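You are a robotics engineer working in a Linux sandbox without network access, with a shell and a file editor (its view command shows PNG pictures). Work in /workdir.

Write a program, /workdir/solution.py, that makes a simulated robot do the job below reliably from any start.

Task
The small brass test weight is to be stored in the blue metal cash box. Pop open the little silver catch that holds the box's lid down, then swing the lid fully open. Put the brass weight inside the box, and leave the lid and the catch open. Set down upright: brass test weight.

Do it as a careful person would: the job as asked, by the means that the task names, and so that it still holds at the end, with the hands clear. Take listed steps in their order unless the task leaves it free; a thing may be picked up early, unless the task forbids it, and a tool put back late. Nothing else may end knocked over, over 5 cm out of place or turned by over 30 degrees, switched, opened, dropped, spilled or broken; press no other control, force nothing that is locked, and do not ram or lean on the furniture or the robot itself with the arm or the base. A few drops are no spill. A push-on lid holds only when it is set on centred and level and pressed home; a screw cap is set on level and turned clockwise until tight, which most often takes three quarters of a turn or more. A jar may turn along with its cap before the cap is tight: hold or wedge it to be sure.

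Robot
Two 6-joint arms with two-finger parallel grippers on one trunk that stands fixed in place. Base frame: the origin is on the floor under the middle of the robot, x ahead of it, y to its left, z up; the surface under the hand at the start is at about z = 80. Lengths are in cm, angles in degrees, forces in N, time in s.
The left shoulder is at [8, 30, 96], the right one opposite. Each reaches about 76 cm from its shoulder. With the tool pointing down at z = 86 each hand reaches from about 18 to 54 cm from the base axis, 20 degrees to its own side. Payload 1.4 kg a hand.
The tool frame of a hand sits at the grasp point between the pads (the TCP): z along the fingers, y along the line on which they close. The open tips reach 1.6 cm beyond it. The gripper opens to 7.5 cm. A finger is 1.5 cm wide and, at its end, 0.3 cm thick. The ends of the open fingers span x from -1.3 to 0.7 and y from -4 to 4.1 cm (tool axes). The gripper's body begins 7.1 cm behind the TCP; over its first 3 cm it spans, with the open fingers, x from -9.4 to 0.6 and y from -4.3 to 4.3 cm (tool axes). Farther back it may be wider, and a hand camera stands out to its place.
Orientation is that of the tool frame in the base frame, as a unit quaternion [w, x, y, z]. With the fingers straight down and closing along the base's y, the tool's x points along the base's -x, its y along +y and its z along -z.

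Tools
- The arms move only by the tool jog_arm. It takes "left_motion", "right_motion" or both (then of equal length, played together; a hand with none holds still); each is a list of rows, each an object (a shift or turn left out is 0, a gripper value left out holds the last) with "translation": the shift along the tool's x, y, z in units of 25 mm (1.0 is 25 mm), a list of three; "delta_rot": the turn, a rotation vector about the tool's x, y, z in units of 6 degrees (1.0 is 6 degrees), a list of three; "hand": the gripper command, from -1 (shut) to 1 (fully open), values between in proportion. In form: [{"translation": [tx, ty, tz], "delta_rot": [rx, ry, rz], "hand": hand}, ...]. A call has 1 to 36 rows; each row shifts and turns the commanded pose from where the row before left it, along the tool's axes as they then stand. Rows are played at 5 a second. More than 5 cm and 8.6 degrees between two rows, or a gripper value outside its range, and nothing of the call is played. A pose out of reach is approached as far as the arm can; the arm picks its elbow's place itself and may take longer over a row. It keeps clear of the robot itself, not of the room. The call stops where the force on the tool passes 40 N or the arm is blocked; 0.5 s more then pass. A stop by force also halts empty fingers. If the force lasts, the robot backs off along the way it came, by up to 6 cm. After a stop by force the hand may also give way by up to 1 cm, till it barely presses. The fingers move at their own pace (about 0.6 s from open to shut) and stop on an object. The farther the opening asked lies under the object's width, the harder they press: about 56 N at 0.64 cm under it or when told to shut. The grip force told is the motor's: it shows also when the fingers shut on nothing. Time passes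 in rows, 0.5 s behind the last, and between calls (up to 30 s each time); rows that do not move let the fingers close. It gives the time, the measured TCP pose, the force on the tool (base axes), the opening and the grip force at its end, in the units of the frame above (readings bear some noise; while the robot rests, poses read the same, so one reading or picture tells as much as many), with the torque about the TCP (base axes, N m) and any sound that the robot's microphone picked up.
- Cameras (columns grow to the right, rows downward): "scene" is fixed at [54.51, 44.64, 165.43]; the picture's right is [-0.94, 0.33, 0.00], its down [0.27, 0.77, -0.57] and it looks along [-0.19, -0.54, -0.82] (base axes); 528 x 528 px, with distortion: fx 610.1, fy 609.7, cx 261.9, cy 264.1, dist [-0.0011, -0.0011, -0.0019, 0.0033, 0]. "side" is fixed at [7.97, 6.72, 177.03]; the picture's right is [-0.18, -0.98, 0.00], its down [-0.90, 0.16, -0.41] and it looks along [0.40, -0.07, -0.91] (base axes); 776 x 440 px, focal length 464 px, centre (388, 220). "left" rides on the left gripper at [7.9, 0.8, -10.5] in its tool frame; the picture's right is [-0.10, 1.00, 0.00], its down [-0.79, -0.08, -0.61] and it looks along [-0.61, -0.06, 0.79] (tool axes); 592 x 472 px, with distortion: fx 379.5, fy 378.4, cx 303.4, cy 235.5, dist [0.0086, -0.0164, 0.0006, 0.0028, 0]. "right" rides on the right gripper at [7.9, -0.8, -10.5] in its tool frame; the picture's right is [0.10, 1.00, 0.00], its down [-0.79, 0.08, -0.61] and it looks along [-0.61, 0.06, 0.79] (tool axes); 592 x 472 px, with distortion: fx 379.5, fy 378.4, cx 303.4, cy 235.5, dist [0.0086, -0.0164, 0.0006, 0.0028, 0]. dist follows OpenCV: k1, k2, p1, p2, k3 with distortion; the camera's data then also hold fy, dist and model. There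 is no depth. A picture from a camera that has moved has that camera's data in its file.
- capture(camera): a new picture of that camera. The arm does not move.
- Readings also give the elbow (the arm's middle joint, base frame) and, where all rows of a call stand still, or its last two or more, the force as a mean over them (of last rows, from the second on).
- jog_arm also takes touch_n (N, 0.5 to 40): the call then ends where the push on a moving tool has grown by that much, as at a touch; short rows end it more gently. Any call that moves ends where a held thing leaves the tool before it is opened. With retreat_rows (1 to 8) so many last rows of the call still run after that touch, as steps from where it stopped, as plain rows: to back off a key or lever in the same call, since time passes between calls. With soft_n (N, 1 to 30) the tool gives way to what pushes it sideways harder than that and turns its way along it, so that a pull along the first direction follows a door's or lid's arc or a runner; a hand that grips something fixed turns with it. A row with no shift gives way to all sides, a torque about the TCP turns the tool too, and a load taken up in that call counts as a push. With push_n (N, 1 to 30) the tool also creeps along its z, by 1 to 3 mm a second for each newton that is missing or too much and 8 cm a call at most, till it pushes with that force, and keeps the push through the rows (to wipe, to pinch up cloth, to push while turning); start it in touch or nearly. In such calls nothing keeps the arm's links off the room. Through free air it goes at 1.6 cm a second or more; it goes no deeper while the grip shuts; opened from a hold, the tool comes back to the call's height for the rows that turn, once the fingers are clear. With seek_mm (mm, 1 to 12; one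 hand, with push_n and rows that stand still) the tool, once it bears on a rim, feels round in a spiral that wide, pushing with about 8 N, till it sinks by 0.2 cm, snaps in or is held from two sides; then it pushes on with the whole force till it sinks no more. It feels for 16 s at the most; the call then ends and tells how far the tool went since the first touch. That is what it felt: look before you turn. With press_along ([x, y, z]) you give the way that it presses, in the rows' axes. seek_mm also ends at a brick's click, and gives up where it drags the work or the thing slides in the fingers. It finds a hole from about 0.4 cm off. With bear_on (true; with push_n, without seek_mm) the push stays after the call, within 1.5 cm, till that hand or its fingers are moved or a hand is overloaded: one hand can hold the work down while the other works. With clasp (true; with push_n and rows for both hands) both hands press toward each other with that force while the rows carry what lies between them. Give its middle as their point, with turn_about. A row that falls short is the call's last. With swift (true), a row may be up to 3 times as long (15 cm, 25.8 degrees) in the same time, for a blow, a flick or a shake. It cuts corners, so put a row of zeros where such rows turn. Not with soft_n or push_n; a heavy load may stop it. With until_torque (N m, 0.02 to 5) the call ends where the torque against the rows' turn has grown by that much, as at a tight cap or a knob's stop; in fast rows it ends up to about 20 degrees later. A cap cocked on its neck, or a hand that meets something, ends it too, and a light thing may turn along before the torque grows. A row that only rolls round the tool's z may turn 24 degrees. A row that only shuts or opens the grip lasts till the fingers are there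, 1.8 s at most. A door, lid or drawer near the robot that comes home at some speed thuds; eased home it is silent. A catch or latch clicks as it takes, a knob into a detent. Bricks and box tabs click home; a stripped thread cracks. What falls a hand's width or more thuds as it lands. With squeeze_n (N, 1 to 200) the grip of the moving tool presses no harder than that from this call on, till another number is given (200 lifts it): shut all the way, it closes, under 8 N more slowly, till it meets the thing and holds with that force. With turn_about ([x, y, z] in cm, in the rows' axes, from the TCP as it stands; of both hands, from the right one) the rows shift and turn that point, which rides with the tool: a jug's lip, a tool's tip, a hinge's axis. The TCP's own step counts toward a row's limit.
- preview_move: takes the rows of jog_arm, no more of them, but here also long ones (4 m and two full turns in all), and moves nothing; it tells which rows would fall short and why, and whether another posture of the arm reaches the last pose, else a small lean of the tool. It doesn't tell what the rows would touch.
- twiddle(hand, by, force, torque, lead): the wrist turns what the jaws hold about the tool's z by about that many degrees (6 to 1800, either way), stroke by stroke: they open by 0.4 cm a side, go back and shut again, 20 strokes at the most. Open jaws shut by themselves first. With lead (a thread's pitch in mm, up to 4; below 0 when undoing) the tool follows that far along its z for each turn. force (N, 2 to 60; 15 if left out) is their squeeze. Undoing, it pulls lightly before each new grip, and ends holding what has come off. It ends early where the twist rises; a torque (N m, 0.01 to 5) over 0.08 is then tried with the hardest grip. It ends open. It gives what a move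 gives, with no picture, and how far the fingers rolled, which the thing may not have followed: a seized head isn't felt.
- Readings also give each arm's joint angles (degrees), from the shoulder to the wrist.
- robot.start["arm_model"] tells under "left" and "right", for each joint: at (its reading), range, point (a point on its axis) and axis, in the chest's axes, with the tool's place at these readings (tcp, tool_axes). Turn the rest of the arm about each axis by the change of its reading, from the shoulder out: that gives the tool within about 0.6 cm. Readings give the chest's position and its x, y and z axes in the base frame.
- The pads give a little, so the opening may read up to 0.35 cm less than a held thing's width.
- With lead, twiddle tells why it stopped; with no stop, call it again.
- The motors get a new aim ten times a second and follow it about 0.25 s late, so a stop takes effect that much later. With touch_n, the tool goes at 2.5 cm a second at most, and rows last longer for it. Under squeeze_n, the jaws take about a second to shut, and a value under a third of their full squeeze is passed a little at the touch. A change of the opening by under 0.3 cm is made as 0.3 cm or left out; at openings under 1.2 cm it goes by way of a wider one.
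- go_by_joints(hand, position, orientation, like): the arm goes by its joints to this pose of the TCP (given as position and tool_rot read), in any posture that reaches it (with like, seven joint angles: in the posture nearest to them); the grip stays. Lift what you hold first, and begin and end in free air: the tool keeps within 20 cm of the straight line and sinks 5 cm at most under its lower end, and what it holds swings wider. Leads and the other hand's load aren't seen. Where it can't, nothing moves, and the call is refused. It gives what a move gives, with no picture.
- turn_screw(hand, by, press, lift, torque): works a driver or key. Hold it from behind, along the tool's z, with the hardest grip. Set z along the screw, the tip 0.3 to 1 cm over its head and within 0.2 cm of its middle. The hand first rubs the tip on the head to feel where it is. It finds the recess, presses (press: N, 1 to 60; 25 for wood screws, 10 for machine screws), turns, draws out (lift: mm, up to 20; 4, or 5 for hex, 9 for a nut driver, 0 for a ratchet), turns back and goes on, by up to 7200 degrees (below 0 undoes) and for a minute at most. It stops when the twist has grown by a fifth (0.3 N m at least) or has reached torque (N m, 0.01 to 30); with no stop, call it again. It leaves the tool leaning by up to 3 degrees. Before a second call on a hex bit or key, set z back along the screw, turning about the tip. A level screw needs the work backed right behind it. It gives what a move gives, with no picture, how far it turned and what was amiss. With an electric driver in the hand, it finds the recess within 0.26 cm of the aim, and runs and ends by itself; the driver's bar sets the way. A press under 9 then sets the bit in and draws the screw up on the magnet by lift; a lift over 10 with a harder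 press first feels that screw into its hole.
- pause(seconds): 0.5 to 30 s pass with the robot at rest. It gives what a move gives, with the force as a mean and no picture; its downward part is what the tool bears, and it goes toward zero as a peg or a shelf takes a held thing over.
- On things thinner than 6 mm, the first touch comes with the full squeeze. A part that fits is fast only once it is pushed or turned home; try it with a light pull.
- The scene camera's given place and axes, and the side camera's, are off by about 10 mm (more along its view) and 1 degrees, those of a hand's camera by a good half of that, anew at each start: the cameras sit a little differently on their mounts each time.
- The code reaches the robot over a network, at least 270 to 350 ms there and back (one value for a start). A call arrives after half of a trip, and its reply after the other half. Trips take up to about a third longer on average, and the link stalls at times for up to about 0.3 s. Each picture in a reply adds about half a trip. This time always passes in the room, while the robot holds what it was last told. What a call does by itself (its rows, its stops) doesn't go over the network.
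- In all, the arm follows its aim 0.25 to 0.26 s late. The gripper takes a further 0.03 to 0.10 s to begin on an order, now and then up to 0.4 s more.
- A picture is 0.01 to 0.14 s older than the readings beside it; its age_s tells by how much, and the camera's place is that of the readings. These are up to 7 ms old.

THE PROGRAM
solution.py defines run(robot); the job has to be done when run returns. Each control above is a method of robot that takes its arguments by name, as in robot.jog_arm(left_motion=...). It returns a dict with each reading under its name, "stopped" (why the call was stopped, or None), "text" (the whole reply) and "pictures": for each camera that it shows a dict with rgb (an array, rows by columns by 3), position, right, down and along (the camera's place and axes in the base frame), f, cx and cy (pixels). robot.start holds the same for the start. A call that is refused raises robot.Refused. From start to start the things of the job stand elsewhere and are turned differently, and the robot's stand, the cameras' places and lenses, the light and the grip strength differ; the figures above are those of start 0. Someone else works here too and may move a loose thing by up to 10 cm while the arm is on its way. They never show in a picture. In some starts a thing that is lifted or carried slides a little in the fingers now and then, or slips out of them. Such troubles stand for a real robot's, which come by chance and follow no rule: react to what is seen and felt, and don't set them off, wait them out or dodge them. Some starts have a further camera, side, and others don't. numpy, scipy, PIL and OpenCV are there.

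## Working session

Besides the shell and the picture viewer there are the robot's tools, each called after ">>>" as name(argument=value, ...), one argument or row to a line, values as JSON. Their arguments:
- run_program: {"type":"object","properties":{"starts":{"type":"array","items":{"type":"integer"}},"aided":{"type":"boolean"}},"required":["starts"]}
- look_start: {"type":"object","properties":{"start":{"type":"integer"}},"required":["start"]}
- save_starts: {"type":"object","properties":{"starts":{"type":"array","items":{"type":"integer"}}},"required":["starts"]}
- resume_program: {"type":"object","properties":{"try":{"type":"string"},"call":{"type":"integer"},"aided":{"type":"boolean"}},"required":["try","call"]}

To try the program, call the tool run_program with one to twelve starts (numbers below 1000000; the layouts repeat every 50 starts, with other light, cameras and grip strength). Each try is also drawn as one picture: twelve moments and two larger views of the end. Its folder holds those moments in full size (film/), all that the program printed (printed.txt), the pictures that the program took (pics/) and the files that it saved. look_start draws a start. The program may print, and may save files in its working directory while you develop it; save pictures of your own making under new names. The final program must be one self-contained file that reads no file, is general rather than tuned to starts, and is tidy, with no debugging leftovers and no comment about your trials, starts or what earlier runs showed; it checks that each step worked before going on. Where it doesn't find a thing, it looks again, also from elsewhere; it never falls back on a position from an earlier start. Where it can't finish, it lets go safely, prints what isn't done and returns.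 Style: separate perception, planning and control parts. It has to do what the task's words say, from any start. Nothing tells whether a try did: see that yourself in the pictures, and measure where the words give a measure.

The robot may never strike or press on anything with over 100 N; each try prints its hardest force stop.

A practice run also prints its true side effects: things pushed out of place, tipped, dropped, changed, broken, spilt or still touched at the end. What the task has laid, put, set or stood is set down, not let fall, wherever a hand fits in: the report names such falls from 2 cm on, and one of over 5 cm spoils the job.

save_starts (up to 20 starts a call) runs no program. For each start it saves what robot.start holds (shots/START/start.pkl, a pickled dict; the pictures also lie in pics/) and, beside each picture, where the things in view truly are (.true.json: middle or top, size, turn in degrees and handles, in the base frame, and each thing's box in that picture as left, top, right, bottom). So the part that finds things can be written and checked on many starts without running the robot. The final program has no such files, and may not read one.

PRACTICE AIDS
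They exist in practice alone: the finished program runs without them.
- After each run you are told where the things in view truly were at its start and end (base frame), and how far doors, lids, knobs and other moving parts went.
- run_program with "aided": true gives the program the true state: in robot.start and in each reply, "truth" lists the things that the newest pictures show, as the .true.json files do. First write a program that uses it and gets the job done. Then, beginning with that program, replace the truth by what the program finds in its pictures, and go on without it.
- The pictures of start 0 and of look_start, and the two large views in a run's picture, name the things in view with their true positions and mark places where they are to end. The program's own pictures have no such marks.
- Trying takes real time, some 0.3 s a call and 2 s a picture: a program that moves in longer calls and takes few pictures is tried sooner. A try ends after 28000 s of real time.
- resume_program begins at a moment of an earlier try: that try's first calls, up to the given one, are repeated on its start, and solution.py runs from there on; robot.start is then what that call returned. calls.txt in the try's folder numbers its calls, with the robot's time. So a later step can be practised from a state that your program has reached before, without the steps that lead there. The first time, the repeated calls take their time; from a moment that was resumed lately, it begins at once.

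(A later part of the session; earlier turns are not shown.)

```bash
cd /workdir && cat src/h_job.py
```

```text
WEIGHT_SQUEEZE = 50


class Job:
    """The steps of the job. Each may be called again after a failure, and does only what is left to do."""

    def __init__(self, robot):
        self.robot, pictures = robot, robot.start["pictures"]
        self.tracker = Tracker({side: Arm(robot.start, side) for side in SIDES},
                               {name: camera_pose(picture) for name, picture in pictures.items() if name not in SIDES})
        self.hands = {side: Hand(robot, side, self.tracker) for side in SIDES}
        self.scene = Scene(self.tracker)
        self.planner = Planner(self.scene, self.hands)
        self.tries_left = {"stroke": 18, "swing": 6, "drag": 10, "transfer": 14}
        self.acquainted, self.set_down = set(), False

    def may_try(self, what):
        self.tries_left[what] -= 1
        return self.tries_left[what] >= 0

    # ---- Moving about ----

    def travel(self, hand, goal):
        """Takes an arm to a joint vector on a free way."""
        route = self.planner.route(hand, goal)
        if route is None:
            raise Failed(f"there is no free way for the {hand.side} arm")
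        carrying = hand.grasp is not None
        hand.follow(route, 2.5 if carrying else 3.5, carrying)

    def park(self, hand):
        if not hand.is_parked():
            self.travel(hand, hand.rest)

    def busy_hands(self):
        return [hand for hand in self.hands.values() if not hand.is_parked()]

    def use(self, side):
        """The hand of that side, empty, and with the other one out of its way."""
        self.unload()
        self.park(self.hands[SIDES[side == "left"]])
        return self.hands[side]

    def approach(self, hand, hover):
        """Takes a hand to a pose in the box's frame from the open, looking at the box from there and again on arrival.

        Returns the pose in the open, in the box's frame.
        """
        box = self.scene.box
        outside = stand_off(hand.arm, box @ hover, self.planner.space(hand.side), hand.width)
        self.travel(hand, hand.arm.solve(outside)[0])
        self.confirm_box(hand, box)
        hand.move(self.scene.box @ hover)
        self.confirm_box(hand, box)
        return inverse(box) @ outside

    def back_off(self, hand):
        """Lets go of the box, or sees to the weight, and moves a hand a little into the open."""
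        if hand.grasp is not None:
            hand.grip(0.0, WEIGHT_SQUEEZE)
            if hand.is_empty():
                hand.grasp, self.scene.may_lie = None, True
            else:
                self.mind_load(hand)
        if hand.grasp is None:
            hand.relax()
            if hand.opening < hand.width - 0.2:
                hand.grip(min(FULL_WIDTH, hand.width + 3.0))
        if hand.overstretched:
            hand.mend_elbow()
        free = stand_off(hand.arm, hand.pose, self.planner.space(hand.side), hand.width)
        hand.follow(line(hand.pose, free, 0.5), 1.5, hand.grasp is not None)

    # ---- Looking ----

    def view(self, name):
        """A new picture, with the robot masked out."""
        view = View(self.robot.capture(camera=name)["pictures"][name], name,
                    self.hands[name].joints if name in self.hands else None)
        for hand in self.hands.values():
            if hand.side == name:
                view.cover_hand(self.tracker.mounts[name], hand.width)
            else:
                centres, radii = hand.arm.spheres(hand.joints, hand.width)
                view.cover_spheres(apply(inverse(self.scene.camera(view)), centres), radii + 1.0)
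        return view

    def fixed_views(self):
        return [self.view(name) for name in self.tracker.fixed]

    def get_ready(self, hand):
        """Lifts a hand out of the way and finds where its camera sits."""
        start, outward = self.robot.start, np.sign(hand.pose[1, 3])
        views = [View(start["pictures"][hand.side], hand.side)]
        mount = inverse(read_pose(start, hand.side)) @ views[0].frame
        raised = shifted(read_pose(start, hand.side), 9.0 * Z)
        rest = pose(turn(Z, 25.0 * outward) @ turn(Y, -15.0) @ DOWN, (29.0, 42.0 * outward, 103.0))
        for target, pace in ((raised, 1.5), (rest, 3.5)):
            hand.move(target, pace)
            views.append(View(self.robot.capture(camera=hand.side)["pictures"][hand.side], hand.side))
        self.tracker.mounts[hand.side], hand.rest = calibrate_mount(views, mount, hand.width)[0], hand.joints

    def look_at(self, hand, sight, near, loyalty):
        goal = self.planner.look(hand, sight, near, loyalty)
        if goal is None:
            raise Failed(f"the {hand.side} hand has no place to look from")
        self.travel(hand, goal)

    def survey_box(self, hand, near, loyalty=0.02, lids=None, doubt=(0.05, 0.05, 0.2)):
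        """Looks at the whole box and its catch, from a posture like `near`. Returns the picture and the fit.

        If the box does not show as expected, what was learnt of this arm's errors is no longer trusted.
        """
        scene, box = self.scene, self.scene.box
        self.look_at(hand, box_sight(box, scene.lid, scene.catch), near, loyalty)
        view = self.view(hand.side)
        fit = scene.see_box(view, lids, doubt)
        if not fit.is_good() or scene.box[:3, 0] @ box[:3, 0] < 0:
            self.tracker.forget_arm(hand.side)
            self.acquainted.discard(hand.side)
            raise Failed("the box is not as expected")
        self.acquainted.add(hand.side)
        return view, fit

    def get_to_know(self, hand, near):
        """Has a hand look at the box if it has not done so yet, which tells the errors of its readings."""
        if hand.side not in self.acquainted:
            self.survey_box(hand, hand.arm.solve(near)[0])

    def confirm_box(self, hand, box):
        """Looks at the box from where the hand is, to see that it is about at a pose."""
        self.scene.see_box(self.view(hand.side))
        if norm(apply(self.scene.box, BODY.corners()) - apply(box, BODY.corners())).max() > 2.0:
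            raise Failed("the box has moved")

    def high_views(self):
        """Pictures of the counter that the parked hands take from high up."""
        views = []
        for hand in [hand for hand in self.hands.values() if hand.is_parked()]:
            resting, outward = hand.pose, np.sign(hand.pose[1, 3])
            high = shifted(resting, 9.0 * Z)
            hand.move(high, 3.5)
            for ahead, aside, yaw in ((32.0, 30.0, 0.0), (34.0, 16.0, -25.0), (46.0, 20.0, -45.0)):
                hand.move(pose(turn(Z, yaw * outward) @ turn(Y, -15.0) @ DOWN, (ahead, aside * outward, 113.0)), 3.5)
                views.append(self.view(hand.side))
            hand.follow(through([hand.pose, high, resting]))
        return views

    def search(self, find):
        """Offers pictures to a function that tells if it finds its thing: the fixed cameras', then also the hands'."""
        return find(self.fixed_views()) or find(self.high_views() + self.fixed_views())

    def get_clear(self):
        """Gets the hands ready at the outset, and after a failure frees them and sees where the box is."""
        for hand in self.hands.values():
            if hand.rest is None:
                self.get_ready(hand)
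        for hand in self.busy_hands():
            self.back_off(hand)
            self.scene.find_box(self.fixed_views())

    def take_stock(self):
        """Takes the free hands out of the way and finds the things anew."""
        scene = self.scene
        for hand in self.hands.values():
            if hand.grasp is None:
                self.park(hand)
        if not self.search(scene.find_box):
            raise Failed("the box was not found")
        if not scene.handled:
            scene.find_edge(self.fixed_views())
        if self.carrier() is None and not self.search(scene.find_weight):
            raise Failed("the weight was not found")

    # ---- The catch ----

    def push_catch(self, hand, stroke):
        """Makes a stroke and looks how far it has turned the catch."""
        scene, planner, before = self.scene, self.planner, self.scene.catch
        outside = self.approach(hand, stroke.hover)
        box, scene.seen_catch = scene.box, None
        scene.note_touch()
        downward, failures = min(stroke.way[2], 0.0) ** 2, min(len(planner.failed_strokes), 3)
        give = 1.5 + 1.3 * downward + (0.25 + downward) * failures
        passed, _ = hand.push(box @ stroke.start, box[:3, :3] @ stroke.way, stroke.length + 0.15, give)
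        scene.catch = planner.catch_model.follow(before, inverse(box) @ passed)
        hand.move(box @ stroke.hover, 1.0)
        hand.move(box @ outside)
        scene.read_catch(*self.survey_box(hand, hand.joints, doubt=(0.5, 0.5, 1.5)))
        planner.failed_strokes = planner.failed_strokes + [stroke] if scene.catch < before + 8 else []

    def is_catch_open(self):
        return self.scene.catch > (75 if len(self.planner.failed_strokes) < 2 else 69)

    def open_catch(self):
        scene, planner = self.scene, self.planner
        if not self.is_catch_open() and scene.lid < 1 and self.tries_left["stroke"] > 0:
            hand = self.use(self.place_box(planner.place_for_catch, 6))
            side = hand.side
            hand.grip(0.0, 15)
            hover = scene.box @ planner.stroke([side], scene.catch, scene.box).hover
            scene.read_catch(*self.survey_box(hand, hand.arm.solve(hover)[0]))
            while not self.is_catch_open() and self.may_try("stroke"):
                stroke = planner.stroke([side], scene.catch, scene.box)
                if stroke.score < -20:
                    raise Failed("the catch is out of reach")
                self.push_catch(hand, stroke)
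                if len(planner.failed_strokes) % 3 == 2 and not self.is_catch_open():
                    raise Failed("the catch does not follow")
        if scene.catch < 40 and scene.lid < 1:
            raise Failed("the catch does not open")

    # ---- The lid, and the box's place ----

    def swing(self, hand, swing, squeeze):
        """Moves the lid, or the whole box, in a planned way."""
        hand.grip(swing.opening, squeeze)
        self.approach(hand, swing.hover)
        box = self.scene.box
        self.scene.note_touch()
        hover, start = box @ swing.hover, box @ swing.legs[0][0]
        hand.settle(hover, 0.2, 3)
        if swing.opening:
            hand.move(start, 0.8)
            hand.settle(start, 0.2)
            hand.grip(0.0, squeeze)
            if not swing.held / 2 - 0.1 < hand.width < swing.held + 0.45:
                raise Failed("the fingers have missed their hold on the box")
        else:
            way = (start - hover)[:3, 3]
            hand.push(hover, unit(way), norm(way), 0.9)
        for leg in swing.legs:
            hand.work(box @ leg, *((3.0, 1.2) if leg is swing.legs[-1] else (1.0, 0.5)))
        hand.relax()
        hand.grip(swing.opening)
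        hand.move(box @ swing.leave)

    def drag_box(self, move):
        """Slides the box toward a pose in its present frame, and measures where it gets to. Returns whether it was tried."""
        scene, drag = self.scene, self.planner.drag(SIDES, move)
        if drag is None or not self.may_try("drag"):
            return False
        hand = self.use(drag.side)
        self.get_to_know(hand, scene.box @ drag.hover)
        drag = self.planner.drag([hand.side], move) or drag
        self.swing(hand, drag, 45)
        scene.note_drag(drag.slide())
        self.survey_box(hand, hand.joints, doubt=(1.2, 1.2, 5.0))
        self.take_stock()
        return True

    def place_box(self, choose, reserve):
        """Slides the box till a function is content with its place, but leaves some drags for later. Returns its choice of side."""
        while True:
            move, side = choose()
            if move is None or self.tries_left["drag"] <= reserve or not self.drag_box(move):
                return side

    def is_lid_open(self):
        return self.scene.lid >= (LID_OPEN if len(self.planner.tried_swings) < 3 else 100.0)

    def open_lid(self):
        scene, planner = self.scene, self.planner
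        while not self.is_lid_open() and self.may_try("swing"):
            side = self.place_box(planner.place_for_lid, 3) if scene.lid < 1 else planner.swing(SIDES, scene.box).side
            hand = self.use(side)
            self.get_to_know(hand, pose(DOWN, at(scene.box, TAB.middle)))
            swing = planner.swing([side], scene.box)
            if swing.score > -20:
                planner.tried_swings.append(swing)
                self.swing(hand, swing, 15)
                scene.lid = LID_OPEN
                self.survey_box(hand, hand.joints, 0.004, LID_ANGLES, (0.7, 0.7, 2.0))
            if scene.lid < 1:
                scene.read_catch(*self.survey_box(hand, hand.joints))
                raise Failed("the lid has stayed shut")
            if self.is_lid_open():
                self.take_stock()
        if scene.lid < 84:
            raise Failed("the lid does not open")

    def restore_box(self):
        """Slides the open box part of the way back if it has strayed far from its home."""
        while not self.scene.is_near_home(4.0, 26.0) and self.drag_box(blend(np.eye(4), self.scene.home, 0.45)):
            pass

    # ---- The weight ----

    def carrier(self):
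        return next((hand for hand in self.hands.values() if hand.grasp is not None), None)

    def spot_weight(self, hand, tolerance):
        """Finds the weight anew, from a better place if it does not show whole and as expected from where the hand is."""
        scene, view = self.scene, self.view(hand.side)
        seen = scene.see_weight(view)
        if (seen is None or not is_like(seen, scene.weight, tolerance)
                or share_in_picture(view, inverse(scene.camera(view)) @ seen) < 0.9):
            self.look_at(hand, weight_sight([T for T in (scene.weight, seen) if T is not None]), hand.joints, 0.004)
            seen = scene.see_weight(self.view(hand.side), 25.0)
        scene.weight = seen
        if seen is None:
            raise Failed("the weight is not where it was")

    def close_on_weight(self, hand, target, width):
        """Shuts the fingers at a pose; if they end wider or narrower than they should, once more, higher or lower."""
        for _ in range(2):
            hand.follow(through([hand.pose, target]), 1.2)
            hand.settle(target, 0.2, 4)
            hand.grip(0.0, WEIGHT_SQUEEZE)
            if abs(hand.width - width) < 0.5:
                return
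            target = shifted(hand.pose, 0.7 * np.sign(hand.width - width) * Z)
            hand.grip(FULL_WIDTH)
        raise Failed("the weight was missed")

    def pick_up(self, hand, hold):
        """Grasps the weight, looking at it on the way down, and lifts it. Returns False if it has to be planned anew."""
        scene, clearance = self.scene, self.planner.clearance(hand, hold.path)

        def fitted_path(expected, shortfall):
            path = rest_change(hold.rest, scene.weight) @ hold.path
            fits = is_like(scene.weight, expected, 3.0) and hand.can_reach(path, shortfall)
            return path if fits and self.planner.clearance(hand, path) > min(clearance, 0.8) - 0.5 else None

        hand.grip(FULL_WIDTH)
        self.travel(hand, hand.arm.solve(hold.path[-1])[0])
        above = hand.joints
        if BODY.moved(scene.box).distance(at(hold.rest, WEIGHT_CORE)) < 9.0:
            self.confirm_box(hand, scene.box)
        self.spot_weight(hand, 3.0)
        path = fitted_path(hold.rest, 1.5)
        if path is None:
            return False
        if norm(hand.joints - above) > 1.0:
            self.travel(hand, above)
        hand.follow(through([hand.pose] + list(path[-2:0:-1])), 1.2)
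        seen, expected = scene.see_weight(self.view(hand.side)), scene.weight
        scene.weight = expected if seen is None else seen
        path = fitted_path(expected, 0.5)
        if path is None:
            return False
        self.close_on_weight(hand, path[0], grasp_width(hold.grasp))
        hand.grasp, scene.weight, scene.may_lie, self.set_down = hold.grasp, None, False, False
        self.lift(hand, path)
        return True

    def lift(self, hand, path):
        """Takes the weight up a hold's path, or straight up where that path leads toward the counter's edge."""
        scene, plumb = self.scene, self.planner.plumb_path(hand)
        if plumb is not None and path[-1, 0, 3] < scene.edge + 12.0 and not is_in_box(hand.load, scene.box):
            path = plumb
        hand.work(through(path[:2]), 1.5, 0.8)
        hand.work(through(path[1:]), 4.0, 1.5, 0.5)

    def release(self, hand, path):
        """Takes the weight down the last of a hold's path till the ground bears it, lets go, and looks how it rests."""
        scene = self.scene
        scene.note_touch()
        _, left = hand.push(path[1], -Z, CLEAR_OF_REST + 2.5, 1.3)
        if not 0.3 < left < 7.0:
            raise Failed("the weight has not met the ground where it should")
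        hand.relax()
        if hand.is_empty():
            raise Failed("the weight has slipped out of the fingers")
        scene.weight, hand.grasp = path[0] @ inverse(hand.grasp), None
        scene.may_lie, self.set_down = scene.weight[2, 2] < 0.9, True
        hand.grip(FULL_WIDTH)
        hand.follow(through([hand.pose] + list(path[1:])), 1.2)
        self.spot_weight(hand, 1.5)

    def mind_load(self, hand):
        """Looks how the weight sits in the fingers, and returns whether it is still held as before.

        If it has all but slid out, it is set down right below where that can be done.
        """
        if hand.is_empty():
            raise Failed("the weight has slipped out of the fingers")
        before, guesses = hand.grasp, slid_grasps(hand.grasp, hand.load, hand.width)
        grasp, match = find_load(self.view(hand.side), self.tracker.mounts[hand.side], guesses)
        grasp = grasp if match > 0.72 else guesses[0]
        change = grasp @ inverse(before)
        if change[2, 2] > 0.98 and norm(at(change, WEIGHT_CORE) - WEIGHT_CORE) < 1.0:
            return True
        hand.grasp = grasp
        path = self.planner.plumb_path(hand)
        if path is not None and is_by_knob(grasp) and not is_by_knob(before):
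            hand.work(through([hand.pose, path[1]]), 3.0, 1.0, 0.35)
            self.release(hand, path)
        return False

    def put_down(self, hand, hold):
        """Carries the weight over its place and sets it down. Gives up that place if the weight has slid in the fingers."""
        scene, box, path = self.scene, self.scene.box, hold.path
        if not self.mind_load(hand):
            return
        scene.note_touch()
        self.travel(hand, hand.arm.solve(path[-1])[0])
        hand.work(path[-1:], tolerance=0.4)
        if is_in_box(hold.rest, box):
            self.confirm_box(hand, box)
            path = scene.box @ inverse(box) @ path
        if self.mind_load(hand) and hand.can_reach(path, 0.5):
            hand.work(through(path[:0:-1]), 3.0, 1.0, 0.35)
            self.release(hand, path)

    def unload(self):
        """Puts the weight down if a hand holds it."""
        for _ in range(4):
            hand = self.carrier()
            place = hand and self.planner.place_for_load(hand)
            if not place:
                break
            self.put_down(hand, place)
        if self.carrier():
            raise Failed("there is no place for the weight")

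    def is_stored(self):
        weight = self.scene.weight
        return self.set_down and weight is not None and weight[2, 2] > 0.9 and is_in_box(weight, self.scene.box)

    def store_weight(self):
        self.unload()
        while not self.is_stored():
            if not self.may_try("transfer"):
                raise Failed("the weight does not get into the box")
            pick, place = self.planner.transfer() or (None, None)
            if pick is None:
                raise Failed("there is no way to move the weight")
            hand = self.use(pick.side)
            self.get_to_know(hand, place.path[-1])
            if self.pick_up(hand, pick):
                self.put_down(hand, place)
                self.unload()

    # ---- The whole job ----

    def finish(self):
        """Puts down what is still held and takes the hands away."""
        self.unload()
        for hand in self.hands.values():
            self.park(hand)

    def check_lid(self):
        """Sees from afar that the lid has stayed open."""
        if self.scene.find_box(self.fixed_views()) and not self.is_lid_open() and self.tries_left["swing"] > 0:
            raise Failed("the lid is no longer fully open")

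    def left_undone(self):
        checks = {"the catch is not fully open": self.scene.catch > 69, "the lid is not fully open": self.is_lid_open(),
                  "the weight is not set down in the box": self.is_stored(),
                  "the box is out of place": self.scene.is_near_home(5.0, 30.0)}
        return [text for text, done in checks.items() if not done]


def attempt(robot, steps):
    """Runs some steps in their order. Returns whether all went through."""
    try:
        for step in steps:
            step()
        return True
    except (Failed, robot.Refused) as trouble:
        print(f"A step failed: {trouble}.")
        return False


def run(robot):
    job = Job(robot)
    steps = (job.get_clear, job.take_stock, job.open_catch, job.open_lid, job.restore_box, job.store_weight, job.finish,
             job.check_lid, job.restore_box)
    if not any(attempt(robot, steps) for _ in range(16)) and job.scene.edge is not None:
        for hand in job.busy_hands():
            attempt(robot, [lambda: job.back_off(hand)])
        attempt(robot, [job.finish])
    print("; ".join(job.left_undone()) or "The weight stands in the open box.")
```

```bash
cd /workdir && ls runs/029_start112 runs/029_start112/film | head -60; sed -n '/^198/,/^234/p' runs/029_start112/log.txt | cut -c1-230
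```

```text
runs/029_start112:
calls.txt
film
film.png
log.txt
pics
printed.txt
solution.py
views.pkl

runs/029_start112/film:
00_0s.png
01_85s.png
02_167s.png
03_303s.png
04_502s.png
05_657s.png
06_696s.png
07_754s.png
08_813s.png
09_853s.png
10_888s.png
11_909s.png
```

```bash
cd /workdir && cat dev/wrap.py
```

```text
import pickle, time as _time, traceback
np.set_printoptions(suppress=True,precision=2,linewidth=200)
DEV={'truth':{},'views':[],'t':0}
def _things(r):
    t=r.get('truth')
    if t is None: return {}
    out={k['name']:dict(k) for k in (t['things'] if isinstance(t,dict) else t)}
    for k in out.values():
        if 'centre' not in k and 'top' in k: k['centre']=k['top']
    return out
class Spy:
    def __init__(s,robot): s.r=robot;s.start=robot.start;s.Refused=robot.Refused;DEV['truth'].update(_things(robot.start));s.n=0
    def __getattr__(s,name):
        def call(**kw):
            r=getattr(s.r,name)(**kw);s.n+=1;DEV['n']=s.n;DEV['truth'].update(_things(r));DEV['t']=r.get('time',DEV['t'])
            for l in r['text'].split('\n'):
                if 'heard' in l: log('    '+l)
            return r
        return call
def tbox():
    T=DEV['truth']
    y=np.array(T['float box lid']['pivot'][:2])-T['float box catch']['pivot'][:2]
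    return pose(turn(Z,math.degrees(math.atan2(y[1],y[0]))-90),[*T['float box']['centre'][:2],80])
def tstate():
    T=DEV['truth']
    if not T: return ''
    g=lambda n,k:T.get(n,{}).get(k)
    f=lambda v:','.join(map(str,v or []))
    return f"T[c{g('float box catch','now')} l{g('float box lid','now')} b{f((g('float box','centre') or [])[:2])},{g('float box','yaw')} w{f(g('brass test weight','centre'))}/{g('brass test weight','tilt')}]"
def trace(cls,name,fn):
    old=getattr(cls,name)
    def new(self,*a,**k):
        r=old(self,*a,**k)
        m=fn(self,r,*a,**k)
        if m: log(f"#{DEV.get('n')} {name} {m}")
        return r
    setattr(cls,name,new)
def tip_in_box(h): return at(inverse(h.tracker.box())@h.pose,TIP)
LOG=[]
def log(m): LOG.append(m)
def finish():
    open('log.txt','w').write('\n'.join(LOG)+'\n'); pickle.dump(DEV['views'][-44:],open('views.pkl','wb'))
if VERBOSE>1:
    trace(Hand,'play',lambda s,r,*a,**k:f"{s.side[0]} tip{tip_in_box(s)} lag{s.tracker.box()[:3,:3].T@(s.pose-s.arm.tool(s.aim-s.offset))[:3,3]} w{s.width} {tstate()}")
def keep(view,**k):
    DEV['views'].append(dict(n=DEV['n'],pic=dict(rgb=view.rgb,f=view.focal[0],fy=view.focal[1],cx=view.centre[0],cy=view.centre[1],dist=view.distortion,right=view.frame[:3,0],down=view.frame[:3,1],along=view.frame[:3,2],position=view.frame[:3,3]),free=np.packbits(view.free),name=view.name,truth=copy.deepcopy(DEV['truth']),**k))
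def _see(s,fit,view,*a,**k):
    keep(view,rel=fit.relative,good=fit.is_good(),lid=s.lid,catch=s.catch,pred=inverse(s.camera(view))@s.box,kind='box')
    if fit.is_good() and fit.surprise<3 and fit.quality>1.7 and VERBOSE<1: return
    return f"{view.name[0]} {'ok' if fit.is_good() else 'BAD'} s{fit.support:.2f} c{fit.contrast:.2f} d{fit.detail:.2f} sur{fit.surprise:.1f} box{s.tracker.state[:3]} lid{s.lid}"
trace(Scene,'see_box',_see)
def _pc(s,r,hand,p): return f"{p.side} {p.score:.1f} {p.angle.min():.0f}-{p.angle.max():.0f} tip{at(p.start,TIP)} way{p.way} len{p.length:.1f} z{p.start[:3,2]} x{p.start[:3,0]} slack{hand.slack/hand.SLACK}"
if VERBOSE: trace(Job,'push_catch',_pc)
_ce=catch_evidence
def catch_evidence(view,rel,lid):
    r=_ce(view,rel,lid);DEV['ev']=f"seen {CATCH_ANGLES[r.argmax()]:.0f} ({r.max():.1f}) asp{catch_aspect(inverse(rel)[:3,3]):.1f}";return r
def home(s): return f"home[{norm(s.home[:3,3]):.1f},{heading(s.home):.0f}]"
_rc=Scene.read_catch
def _rc2(s,v,f):
    b=s.catch;_rc(s,v,f);log(f"#{DEV.get('n')} read_catch exp {b:.0f} {DEV['ev']} -> {s.catch:.0f} {tstate()}")
Scene.read_catch=_rc2
trace(Job,'swing',lambda s,r,hand,p,q:f"{p.side} w{p.held} legs{len(p.legs)} {p.score:.1f} {tstate()}")
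def mstr(r): return f"{'stay' if r[0] is None else (r[0][:2,3].round(1).tolist(),round(heading(r[0])))} {r[1]}"
trace(Planner,'place_for_catch',lambda s,r:mstr(r))
trace(Planner,'place_for_lid',lambda s,r:mstr(r))
trace(Job,'drag_box',lambda s,r,*a:f"{home(s.scene)} {tstate()}")
trace(Job,'open_lid',lambda s,r,*a:f"{s.scene.lid} {home(s.scene)} {tstate()}")
trace(Scene,'find_box',lambda s,r,*a:f"{r} {s.tracker.state[:3]} lid{s.lid} edge{s.edge or 0:.1f} {home(s)} {tstate()}")
def wstr(W): return 'None' if W is None else f"{at(W,(0,0,3.05))} up{W[2,2]:.0f}"
_fw=find_weight
def find_weight(view,camera,box,lid,*a):
    r=_fw(view,camera,box,lid,*a);keep(view,kind='weight',camera=camera,box=box,lid=lid,W=r[0],match=r[1])
    log(f"#{DEV.get('n')}  weight {view.name} {r[1]:.2f} {wstr(r[0])}");return r
_fl=find_load
def find_load(view,mount,guesses):
    r=_fl(view,mount,guesses);grasp=guesses[0];keep(view,kind='load',mount=mount,grasp=grasp,G=r[0],match=r[1])
    log(f"#{DEV.get('n')}  load {r[1]:.2f} shift{at(inverse(r[0]),WEIGHT_CORE)-at(inverse(grasp),WEIGHT_CORE)} turn{rotation_vector(r[0][:3,:3].T@grasp[:3,:3])} {tstate()}");return r
def hstr(h): return f"{h.side[0]} p{math.degrees(math.atan2(-h.grasp[0,2],-h.grasp[2,2])):.0f}{'K'*int(h.grasp[2,3]>4.5)} {h.score:.1f} {h.rest[:2,3]}"
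trace(Job,'pick_up',lambda s,r,hand,h:f"{hstr(h)} w{hand.width} strain{hand.strain} {tstate()}")
trace(Job,'put_down',lambda s,r,hand,h:f"{hstr(h)} {tstate()}")
def print(*a): log(f"#{DEV.get('n')} PRINT "+' '.join(map(str,a))+' '+tstate())
_run=run
def run(robot):
    t=_time.time();robot=Spy(robot)
    try: _run(robot)
    except Exception: log(traceback.format_exc()[-900:])
    log(f"END calls {DEV.get('n')} t{DEV['t']} cpu{_time.process_time():.0f} real{_time.time()-t:.0f} "+tstate());finish()
```

```bash
cd /workdir && sed -n '/^#198/,/^#234/p' runs/029_start112/log.txt | cut -c1-230; sed -n 195,225p runs/029_start112/calls.txt | cut -c1-200
```

```text
#198  weight right 0.93 [49.53 18.16 83.15] up1
#199 play r tip[22.17 13.54  0.91] lag[-0.21 -0.12 -0.48] w7.49 T[c80.0 l105.0 b51.9,-7.4,66.0 w47.3,18.2,83.0/0]
#200 play r tip[22.14 13.54  0.82] lag[-0.3  -0.08 -0.21] w7.49 T[c80.0 l105.0 b51.9,-7.4,66.0 w47.3,18.2,83.0/0]
#201 play r tip[22.38 13.52  1.41] lag[ 0.08 -0.09  0.63] w7.49 T[c80.0 l105.0 b51.9,-7.4,66.0 w47.3,18.2,83.0/0]
#202 play r tip[22.47 13.41  1.47] lag[ 0.17 -0.2   0.67] w3.82 T[c80.0 l105.0 b51.9,-7.4,66.0 w47.3,18.2,83.1/0]
INDUCED SLIDE mode 0
#203 play r tip[22.43 13.46  1.41] lag[ 0.13 -0.16  0.62] w4.32 T[c80.0 l105.0 b51.9,-7.4,66.0 w47.3,18.2,83.0/0]
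#204 play r tip[22.09 13.63  5.41] lag[-0.14  0.09 -0.81] w4.32 T[c80.0 l105.0 b51.9,-7.4,66.0 w47.3,18.2,83.0/0]
#205 play r tip[22.   13.7   5.56] lag[-0.29  0.16 -0.82] w2.3 T[c80.0 l105.0 b51.9,-7.4,66.0 w47.2,18.1,83.1/0]
#205 PRINT A step failed: induced. T[c80.0 l105.0 b51.9,-7.4,66.0 w47.2,18.1,83.1/0]
#206 play r tip[22.   13.7   5.56] lag[-0.29  0.16 -0.82] w2.3 T[c80.0 l105.0 b51.9,-7.4,66.0 w47.2,18.1,83.1/0]
#207  load 0.86 shift[ 0.24 -0.01  0.71] turn[ 0.   -2.23 -0.  ] T[c80.0 l105.0 b51.9,-7.4,66.0 w47.2,18.1,83.1/0]
#208 play r tip[21.28 16.82  5.22] lag[-0.24 -1.49 -0.62] w2.3 T[c80.0 l105.0 b51.9,-7.4,66.0 w43.9,18.6,83.0/5]
#210 find_box True [53.05 -7.54 65.81] lid105.0 edge45.1 home[2.4,15] T[c80.0 l105.0 b51.9,-7.4,66.0 w43.9,18.6,83.0/5]
#212 find_box True [53.03 -7.55 65.83] lid105.0 edge45.1 home[2.4,15] T[c80.0 l105.0 b51.9,-7.4,66.0 w43.9,18.6,83.0/5]
#212 open_lid 105.0 home[2.4,15] T[c80.0 l105.0 b51.9,-7.4,66.0 w43.9,18.6,83.0/5]
#213  load 0.89 shift[-0.15  0.04  0.53] turn[ 0.   -3.74  0.  ] T[c80.0 l105.0 b51.9,-7.4,66.0 w43.9,18.6,83.0/5]
    heard: thud
#214 play r tip[-3.48  1.89 14.49] lag[-0.4   1.02 -0.84] w2.3 T[c80.0 l-0.0 b51.7,-7.5,67.0 w47.2,-10.1,92.3/4]
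#215 play r tip[-2.78  0.91 14.83] lag[ 0.02  0.35 -1.44] w2.3 T[c80.0 l-0.0 b51.7,-7.5,67.0 w48.4,-9.9,92.6/4]
#216 play r tip[-2.81  0.71 15.62] lag[-0.03  0.18 -0.67] w2.3 T[c80.0 l-0.0 b51.7,-7.5,67.0 w48.6,-10.0,93.4/5]
#217 play r tip[-2.63  0.49 16.29] lag[ 0.04  0.02 -0.15] w2.3 T[c80.0 l-0.0 b51.7,-7.5,67.0 w49.0,-9.9,94.1/6]
#218 see_box r ok s0.63 c0.31 d0.55 sur2.9 box[53.06 -7.55 65.99] lid105.0
#219  load 0.91 shift[-0.39 -0.03  0.28] turn[ 0.   -6.66 -0.  ] T[c80.0 l-0.0 b51.7,-7.5,67.0 w49.0,-9.9,94.1/6]
#220 play r tip[-2.68  0.74 14.17] lag[0.07 0.18 1.1 ] w2.3 T[c80.0 l-0.0 b51.7,-7.5,67.0 w49.8,-9.7,92.0/7]
#221 play r tip[-1.8   0.55 13.36] lag[ 0.96 -0.04  3.16] w2.3 T[c80.0 l-0.0 b51.7,-7.5,67.0 w50.2,-9.4,91.2/1]
#222 play r tip[-0.68 -0.18 13.15] lag[ 1.9  -0.92  5.35] w2.3 T[c80.0 l-0.0 b51.7,-7.5,67.0 w51.3,-8.6,91.2/0]
#223 play r tip[-0.75 -0.2  13.04] lag[ 2.11 -1.18  5.33] w2.3 T[c80.0 l-0.0 b51.7,-7.5,67.0 w51.3,-8.6,91.2/0]
#224 play r tip[-0.84 -0.25 12.94] lag[ 2.05 -1.18  5.23] w2.3 T[c80.0 l-0.0 b51.7,-7.5,67.0 w51.3,-8.6,91.2/0]
#225 play r tip[-0.95 -0.3  12.86] lag[ 1.93 -1.25  5.16] w2.3 T[c80.0 l-0.0 b51.7,-7.5,67.0 w51.4,-8.6,91.2/0]
#226 play r tip[-1.45 -0.25 12.91] lag[ 1.14 -0.72  0.54] w2.3 T[c80.0 l-0.0 b51.7,-7.5,67.0 w51.2,-8.9,91.2/0]
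#227 play r tip[-1.61 -0.17 12.93] lag[ 1.84 -0.92  0.8 ] w2.3 T[c80.0 l-0.0 b51.7,-7.5,67.0 w51.1,-8.9,91.2/2]
#228 play r tip[-1.68 -0.18 12.94] lag[ 1.92 -0.85  1.18] w2.3 T[c80.0 l-0.0 b51.7,-7.5,67.0 w51.1,-8.9,91.3/2]
#229 play r tip[-1.7  -0.14 12.93] lag[ 1.89 -0.83  1.68] w2.3 T[c80.0 l-0.0 b51.7,-7.5,67.0 w51.0,-9.0,91.3/2]
#229 PRINT A step failed: the weight has not met the ground where it should. T[c80.0 l-0.0 b51.7,-7.5,67.0 w51.0,-9.0,91.3/2]
#230 play r tip[-1.7  -0.14 12.93] lag[ 1.89 -0.83  1.68] w2.3 T[c80.0 l-0.0 b51.7,-7.5,67.0 w51.0,-9.0,91.3/2]
#231  load 0.88 shift[-0.08  0.18 -0.03] turn[-0.  -0.8  0. ] T[c80.0 l-0.0 b51.7,-7.5,67.0 w51.0,-9.0,91.3/2]
#232 play r tip[ 1.27 -1.21 12.95] lag[-1.14  0.17  1.76] w2.3 T[c80.0 l-0.0 b51.7,-7.5,67.0 w53.1,-7.2,91.2/0]
#234 find_box True [52.87 -7.7  66.49] lid0.0 edge45.1 home[2.7,15] T[c80.0 l-0.0 b51.7,-7.5,67.0 w53.1,-7.2,91.2/0]
195 401.8 s jog_arm
196 402.1 s capture
197 405.4 s jog_arm
198 405.7 s capture
199 407.4 s jog_arm
200 408.4 s jog_arm
201 409.5 s jog_arm
202 411.2 s jog_arm
203 412.6 s jog_arm
204 414.9 s jog_arm
205 416.4 s jog_arm
206 417.7 s jog_arm
207 418.0 s capture
208 420.0 s jog_arm
209 420.3 s capture
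210 420.8 s capture
211 435.3 s capture
212 435.8 s capture
213 449.9 s capture
214 458.4 s jog_arm
215 459.8 s jog_arm
216 461.2 s jog_arm
217 462.3 s jog_arm
218 462.6 s capture
219 463.6 s capture
220 465.6 s jog_arm
221 467.5 s jog_arm
222 469.8 s jog_arm
223 472.1 s jog_arm
224 474.4 s jog_arm
225 476.7 s jog_arm
```

View /workdir/runs/029_start112/film.png

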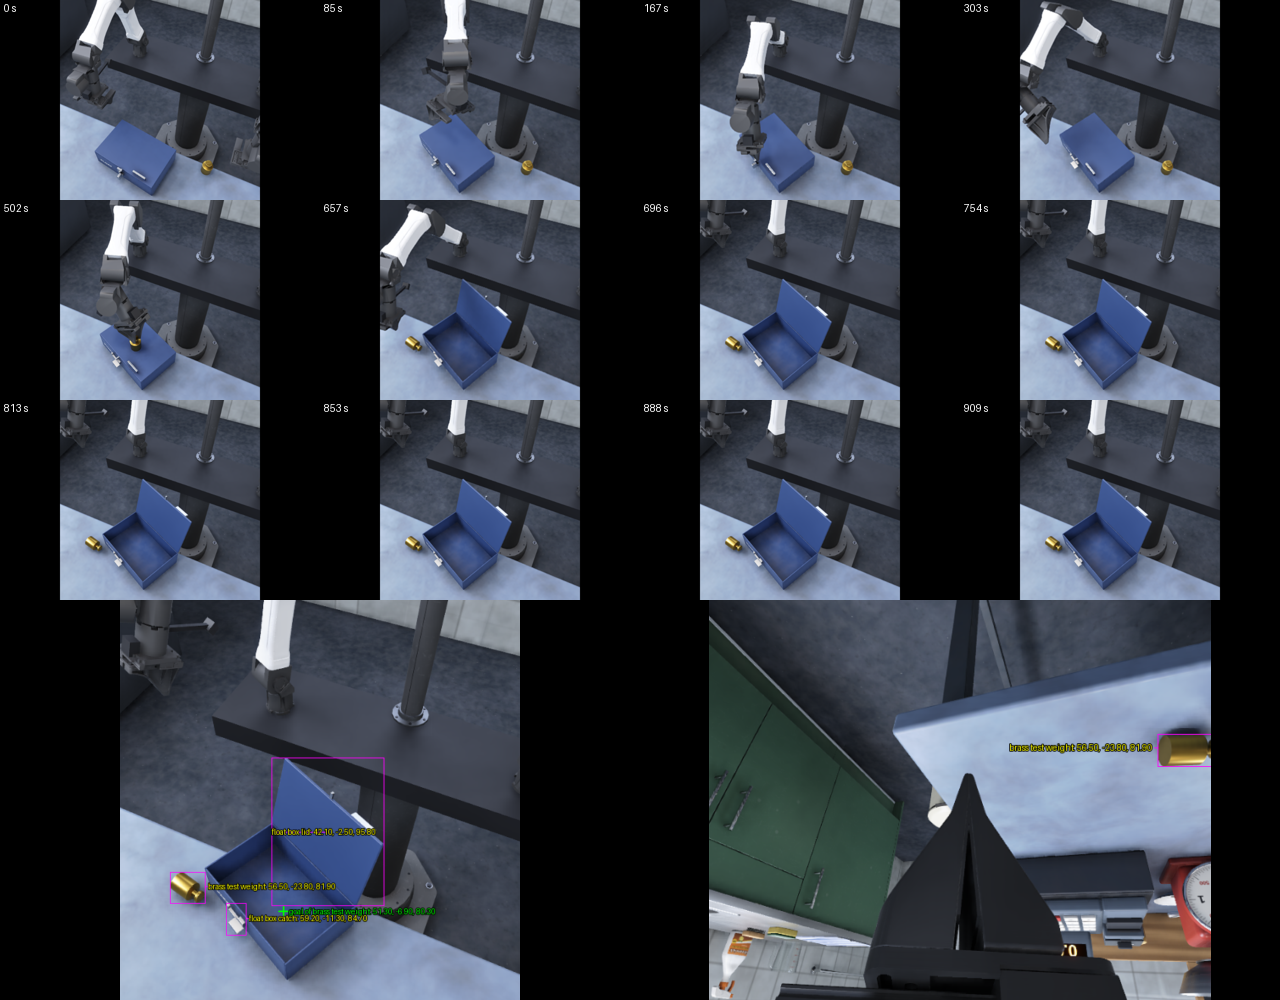

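```bash
cd /workdir && sed -n '/^#296/,/^#319/p' runs/029_start112/log.txt | cut -c1-230; grep -h "heard" runs/02[3-9]*/log.txt | sort | uniq -c; grep -B1 -A1 "heard: thud" runs/02[3-9]*/log.txt | cut -c1-200 | head -80
```

```text
#296 play r tip[-42.38   4.56  22.04] lag[ 0.07 -0.55  0.18] w7.49 T[c80.0 l105.0 b51.3,-6.9,66.0 w55.4,-29.3,83.0/0]
#297 play r tip[-19.75 -11.6    8.08] lag[0.01 0.07 0.47] w7.49 T[c80.0 l105.0 b51.3,-6.9,66.0 w55.4,-29.3,83.0/0]
#298 see_box r BAD s0.36 c0.33 d0.44 sur0.5 box[52.27 -6.95 65.8 ] lid105.0
#299  weight right 0.96 [ 57.08 -29.61  82.53] up1
#300 play r tip[-18.77 -13.61   3.25] lag[-0.25  0.18  0.49] w7.49 T[c80.0 l105.0 b51.3,-6.9,66.0 w55.4,-29.3,83.0/0]
#301  weight right 0.97 [ 56.84 -29.61  82.8 ] up1
#302 play r tip[-18.84 -13.33   0.48] lag[ 0.   -0.53  0.72] w7.49 T[c80.0 l105.0 b51.3,-6.9,66.0 w55.4,-29.3,83.0/0]
#303 play r tip[-18.8  -13.31   0.43] lag[-0.06 -0.26 -0.39] w7.46 T[c80.0 l105.0 b51.3,-6.9,66.0 w55.4,-29.3,83.0/0]
#304 play r tip[-18.74 -13.58   1.07] lag[-0.19  0.05 -0.71] w7.49 T[c80.0 l105.0 b51.3,-6.9,66.0 w55.4,-29.3,83.0/0]
#305 play r tip[-18.68 -13.53   1.06] lag[-0.02 -0.13 -0.45] w7.49 T[c80.0 l105.0 b51.3,-6.9,66.0 w55.4,-29.3,83.0/0]
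#306 play r tip[-18.84 -13.31   0.84] lag[ 0.14 -0.38  0.66] w7.49 T[c80.0 l105.0 b51.3,-6.9,66.0 w55.4,-29.3,83.0/0]
#307 play r tip[-18.9  -13.35   0.82] lag[ 0.08 -0.41  0.64] w3.84 T[c80.0 l105.0 b51.3,-6.9,66.0 w55.4,-29.2,83.1/0]
#308 play r tip[-19.15 -12.65   1.21] lag[-0.5   1.02 -1.82] w3.84 T[c80.0 l105.0 b51.3,-6.9,66.0 w54.7,-29.2,83.4/2]
#309 play r tip[-19.21 -13.15   2.44] lag[-0.29  0.62 -2.09] w3.84 T[c80.0 l105.0 b51.3,-6.9,66.0 w55.2,-29.2,84.6/2]
#310 play r tip[-18.88 -13.06   3.06] lag[-0.35  0.43 -1.21] w3.84 T[c80.0 l105.0 b51.3,-6.9,66.0 w55.2,-29.1,85.2/1]
#311 play r tip[-19.   -13.19   3.31] lag[-0.15  0.72 -1.25] w3.84 T[c80.0 l105.0 b51.3,-6.9,66.0 w55.3,-29.2,85.4/1]
#312 play r tip[-18.97 -13.38   3.66] lag[-0.16  0.37 -0.86] w3.84 T[c80.0 l105.0 b51.3,-6.9,66.0 w55.4,-29.1,85.8/0]
#313 play r tip[-18.89 -13.22   5.36] lag[-0.22  0.41 -1.19] w3.84 T[c80.0 l105.0 b51.3,-6.9,66.0 w55.5,-29.2,87.5/1]
#314 PRINT A step failed: the right arm was stopped: stopped in row 3 (right hand): the held thing left the tool; the commanded pose is now the measured one. T[c80.0 l105.0 b51.3,-6.9,66.0 w56.5,-23.8,81.9/90]
#315 play r tip[-18.35 -14.5   10.51] lag[ 0.35 -0.82  2.22] w0.0 T[c80.0 l105.0 b51.3,-6.9,66.0 w56.5,-23.8,81.9/90]
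#316 play r tip[-18.34 -14.63  10.71] lag[ 0.01 -0.12  0.2 ] w0.0 T[c80.0 l105.0 b51.3,-6.9,66.0 w56.5,-23.8,81.9/90]
#317 play r tip[-18.98 -11.26  13.38] lag[ 0.08 -0.46 -0.11] w0.0 T[c80.0 l105.0 b51.3,-6.9,66.0 w56.5,-23.8,81.9/90]
#319 find_box True [52.25 -6.95 65.8 ] lid105.0 edge45.1 home[2.9,16] T[c80.0 l105.0 b51.3,-6.9,66.0 w56.5,-23.8,81.9/90]
      2     heard: click
      5     heard: thud
      1     heard: thud, thud, thud
runs/025_start57/log.txt-#140 play r tip[-27.23   8.21   2.32] lag[-0.26  1.95  0.57] w3.85 T[c80.0 l105.0 b52.1,-16.6,-37.0 w36.1,7.2,83.8/38]
runs/025_start57/log.txt:    heard: thud
runs/025_start57/log.txt-#142 PRINT A step failed: the weight has slipped out of the fingers. T[c80.0 l105.0 b52.1,-16.6,-37.0 w34.5,0.4,1.9/90]
--
runs/028_start112/log.txt-#262  load 0.69 shift[1.73 0.02 1.21] turn[ 0.  -2.5  0. ] T[c80.0 l105.0 b52.9,-7.3,62.0 w42.9,17.7,82.9/4]
runs/028_start112/log.txt:    heard: thud
runs/028_start112/log.txt-#263 play r tip[ 4.55  0.97 13.93] lag[0.18 0.75 2.61] w2.3 T[c80.0 l-0.0 b52.8,-7.3,62.0 w53.9,-2.9,91.5/11]
--
runs/028_start112/log.txt-#313 play l tip[ 6.93 -5.44 12.59] lag[ 0.5   0.36 -2.43] w5.04 T[c80.0 l11.7 b51.8,-6.3,65.0 w50.6,-7.6,92.8/12]
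runs/028_start112/log.txt:    heard: thud, thud, thud
runs/028_start112/log.txt-#314 play l tip[ 6.84 -3.84 16.44] lag[ 0.4   0.48 -0.92] w5.04 T[c80.0 l27.0 b51.8,-6.3,65.0 w36.1,5.8,3.8/54]
--
runs/028_start113/log.txt-#152  load 0.94 shift[-0.18 -0.01  0.44] turn[-0.    2.26  0.  ] T[c80.0 l105.0 b44.8,4.3,11.0 w52.4,41.3,87.4/0]
runs/028_start113/log.txt:    heard: thud
runs/028_start113/log.txt-#153 PRINT A step failed: the left arm was stopped: stopped in row 25 (left hand): the held thing left the tool; the commanded pose is now the measured one. T[c80.0 l105.0 b4
--
runs/029_start112/log.txt-#213  load 0.89 shift[-0.15  0.04  0.53] turn[ 0.   -3.74  0.  ] T[c80.0 l105.0 b51.9,-7.4,66.0 w43.9,18.6,83.0/5]
runs/029_start112/log.txt:    heard: thud
runs/029_start112/log.txt-#214 play r tip[-3.48  1.89 14.49] lag[-0.4   1.02 -0.84] w2.3 T[c80.0 l-0.0 b51.7,-7.5,67.0 w47.2,-10.1,92.3/4]
--
runs/029_start113/log.txt-#190  load 0.96 shift[0.   0.01 0.06] turn[ 0.    0.76 -0.  ] T[c80.0 l105.0 b44.8,4.3,11.0 w39.7,46.9,88.3/16]
runs/029_start113/log.txt:    heard: thud
runs/029_start113/log.txt-#191 PRINT A step failed: the left arm was stopped: stopped in row 21 (left hand): the held thing left the tool; the commanded pose is now the measured one. T[c80.0 l105.0 b4
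```

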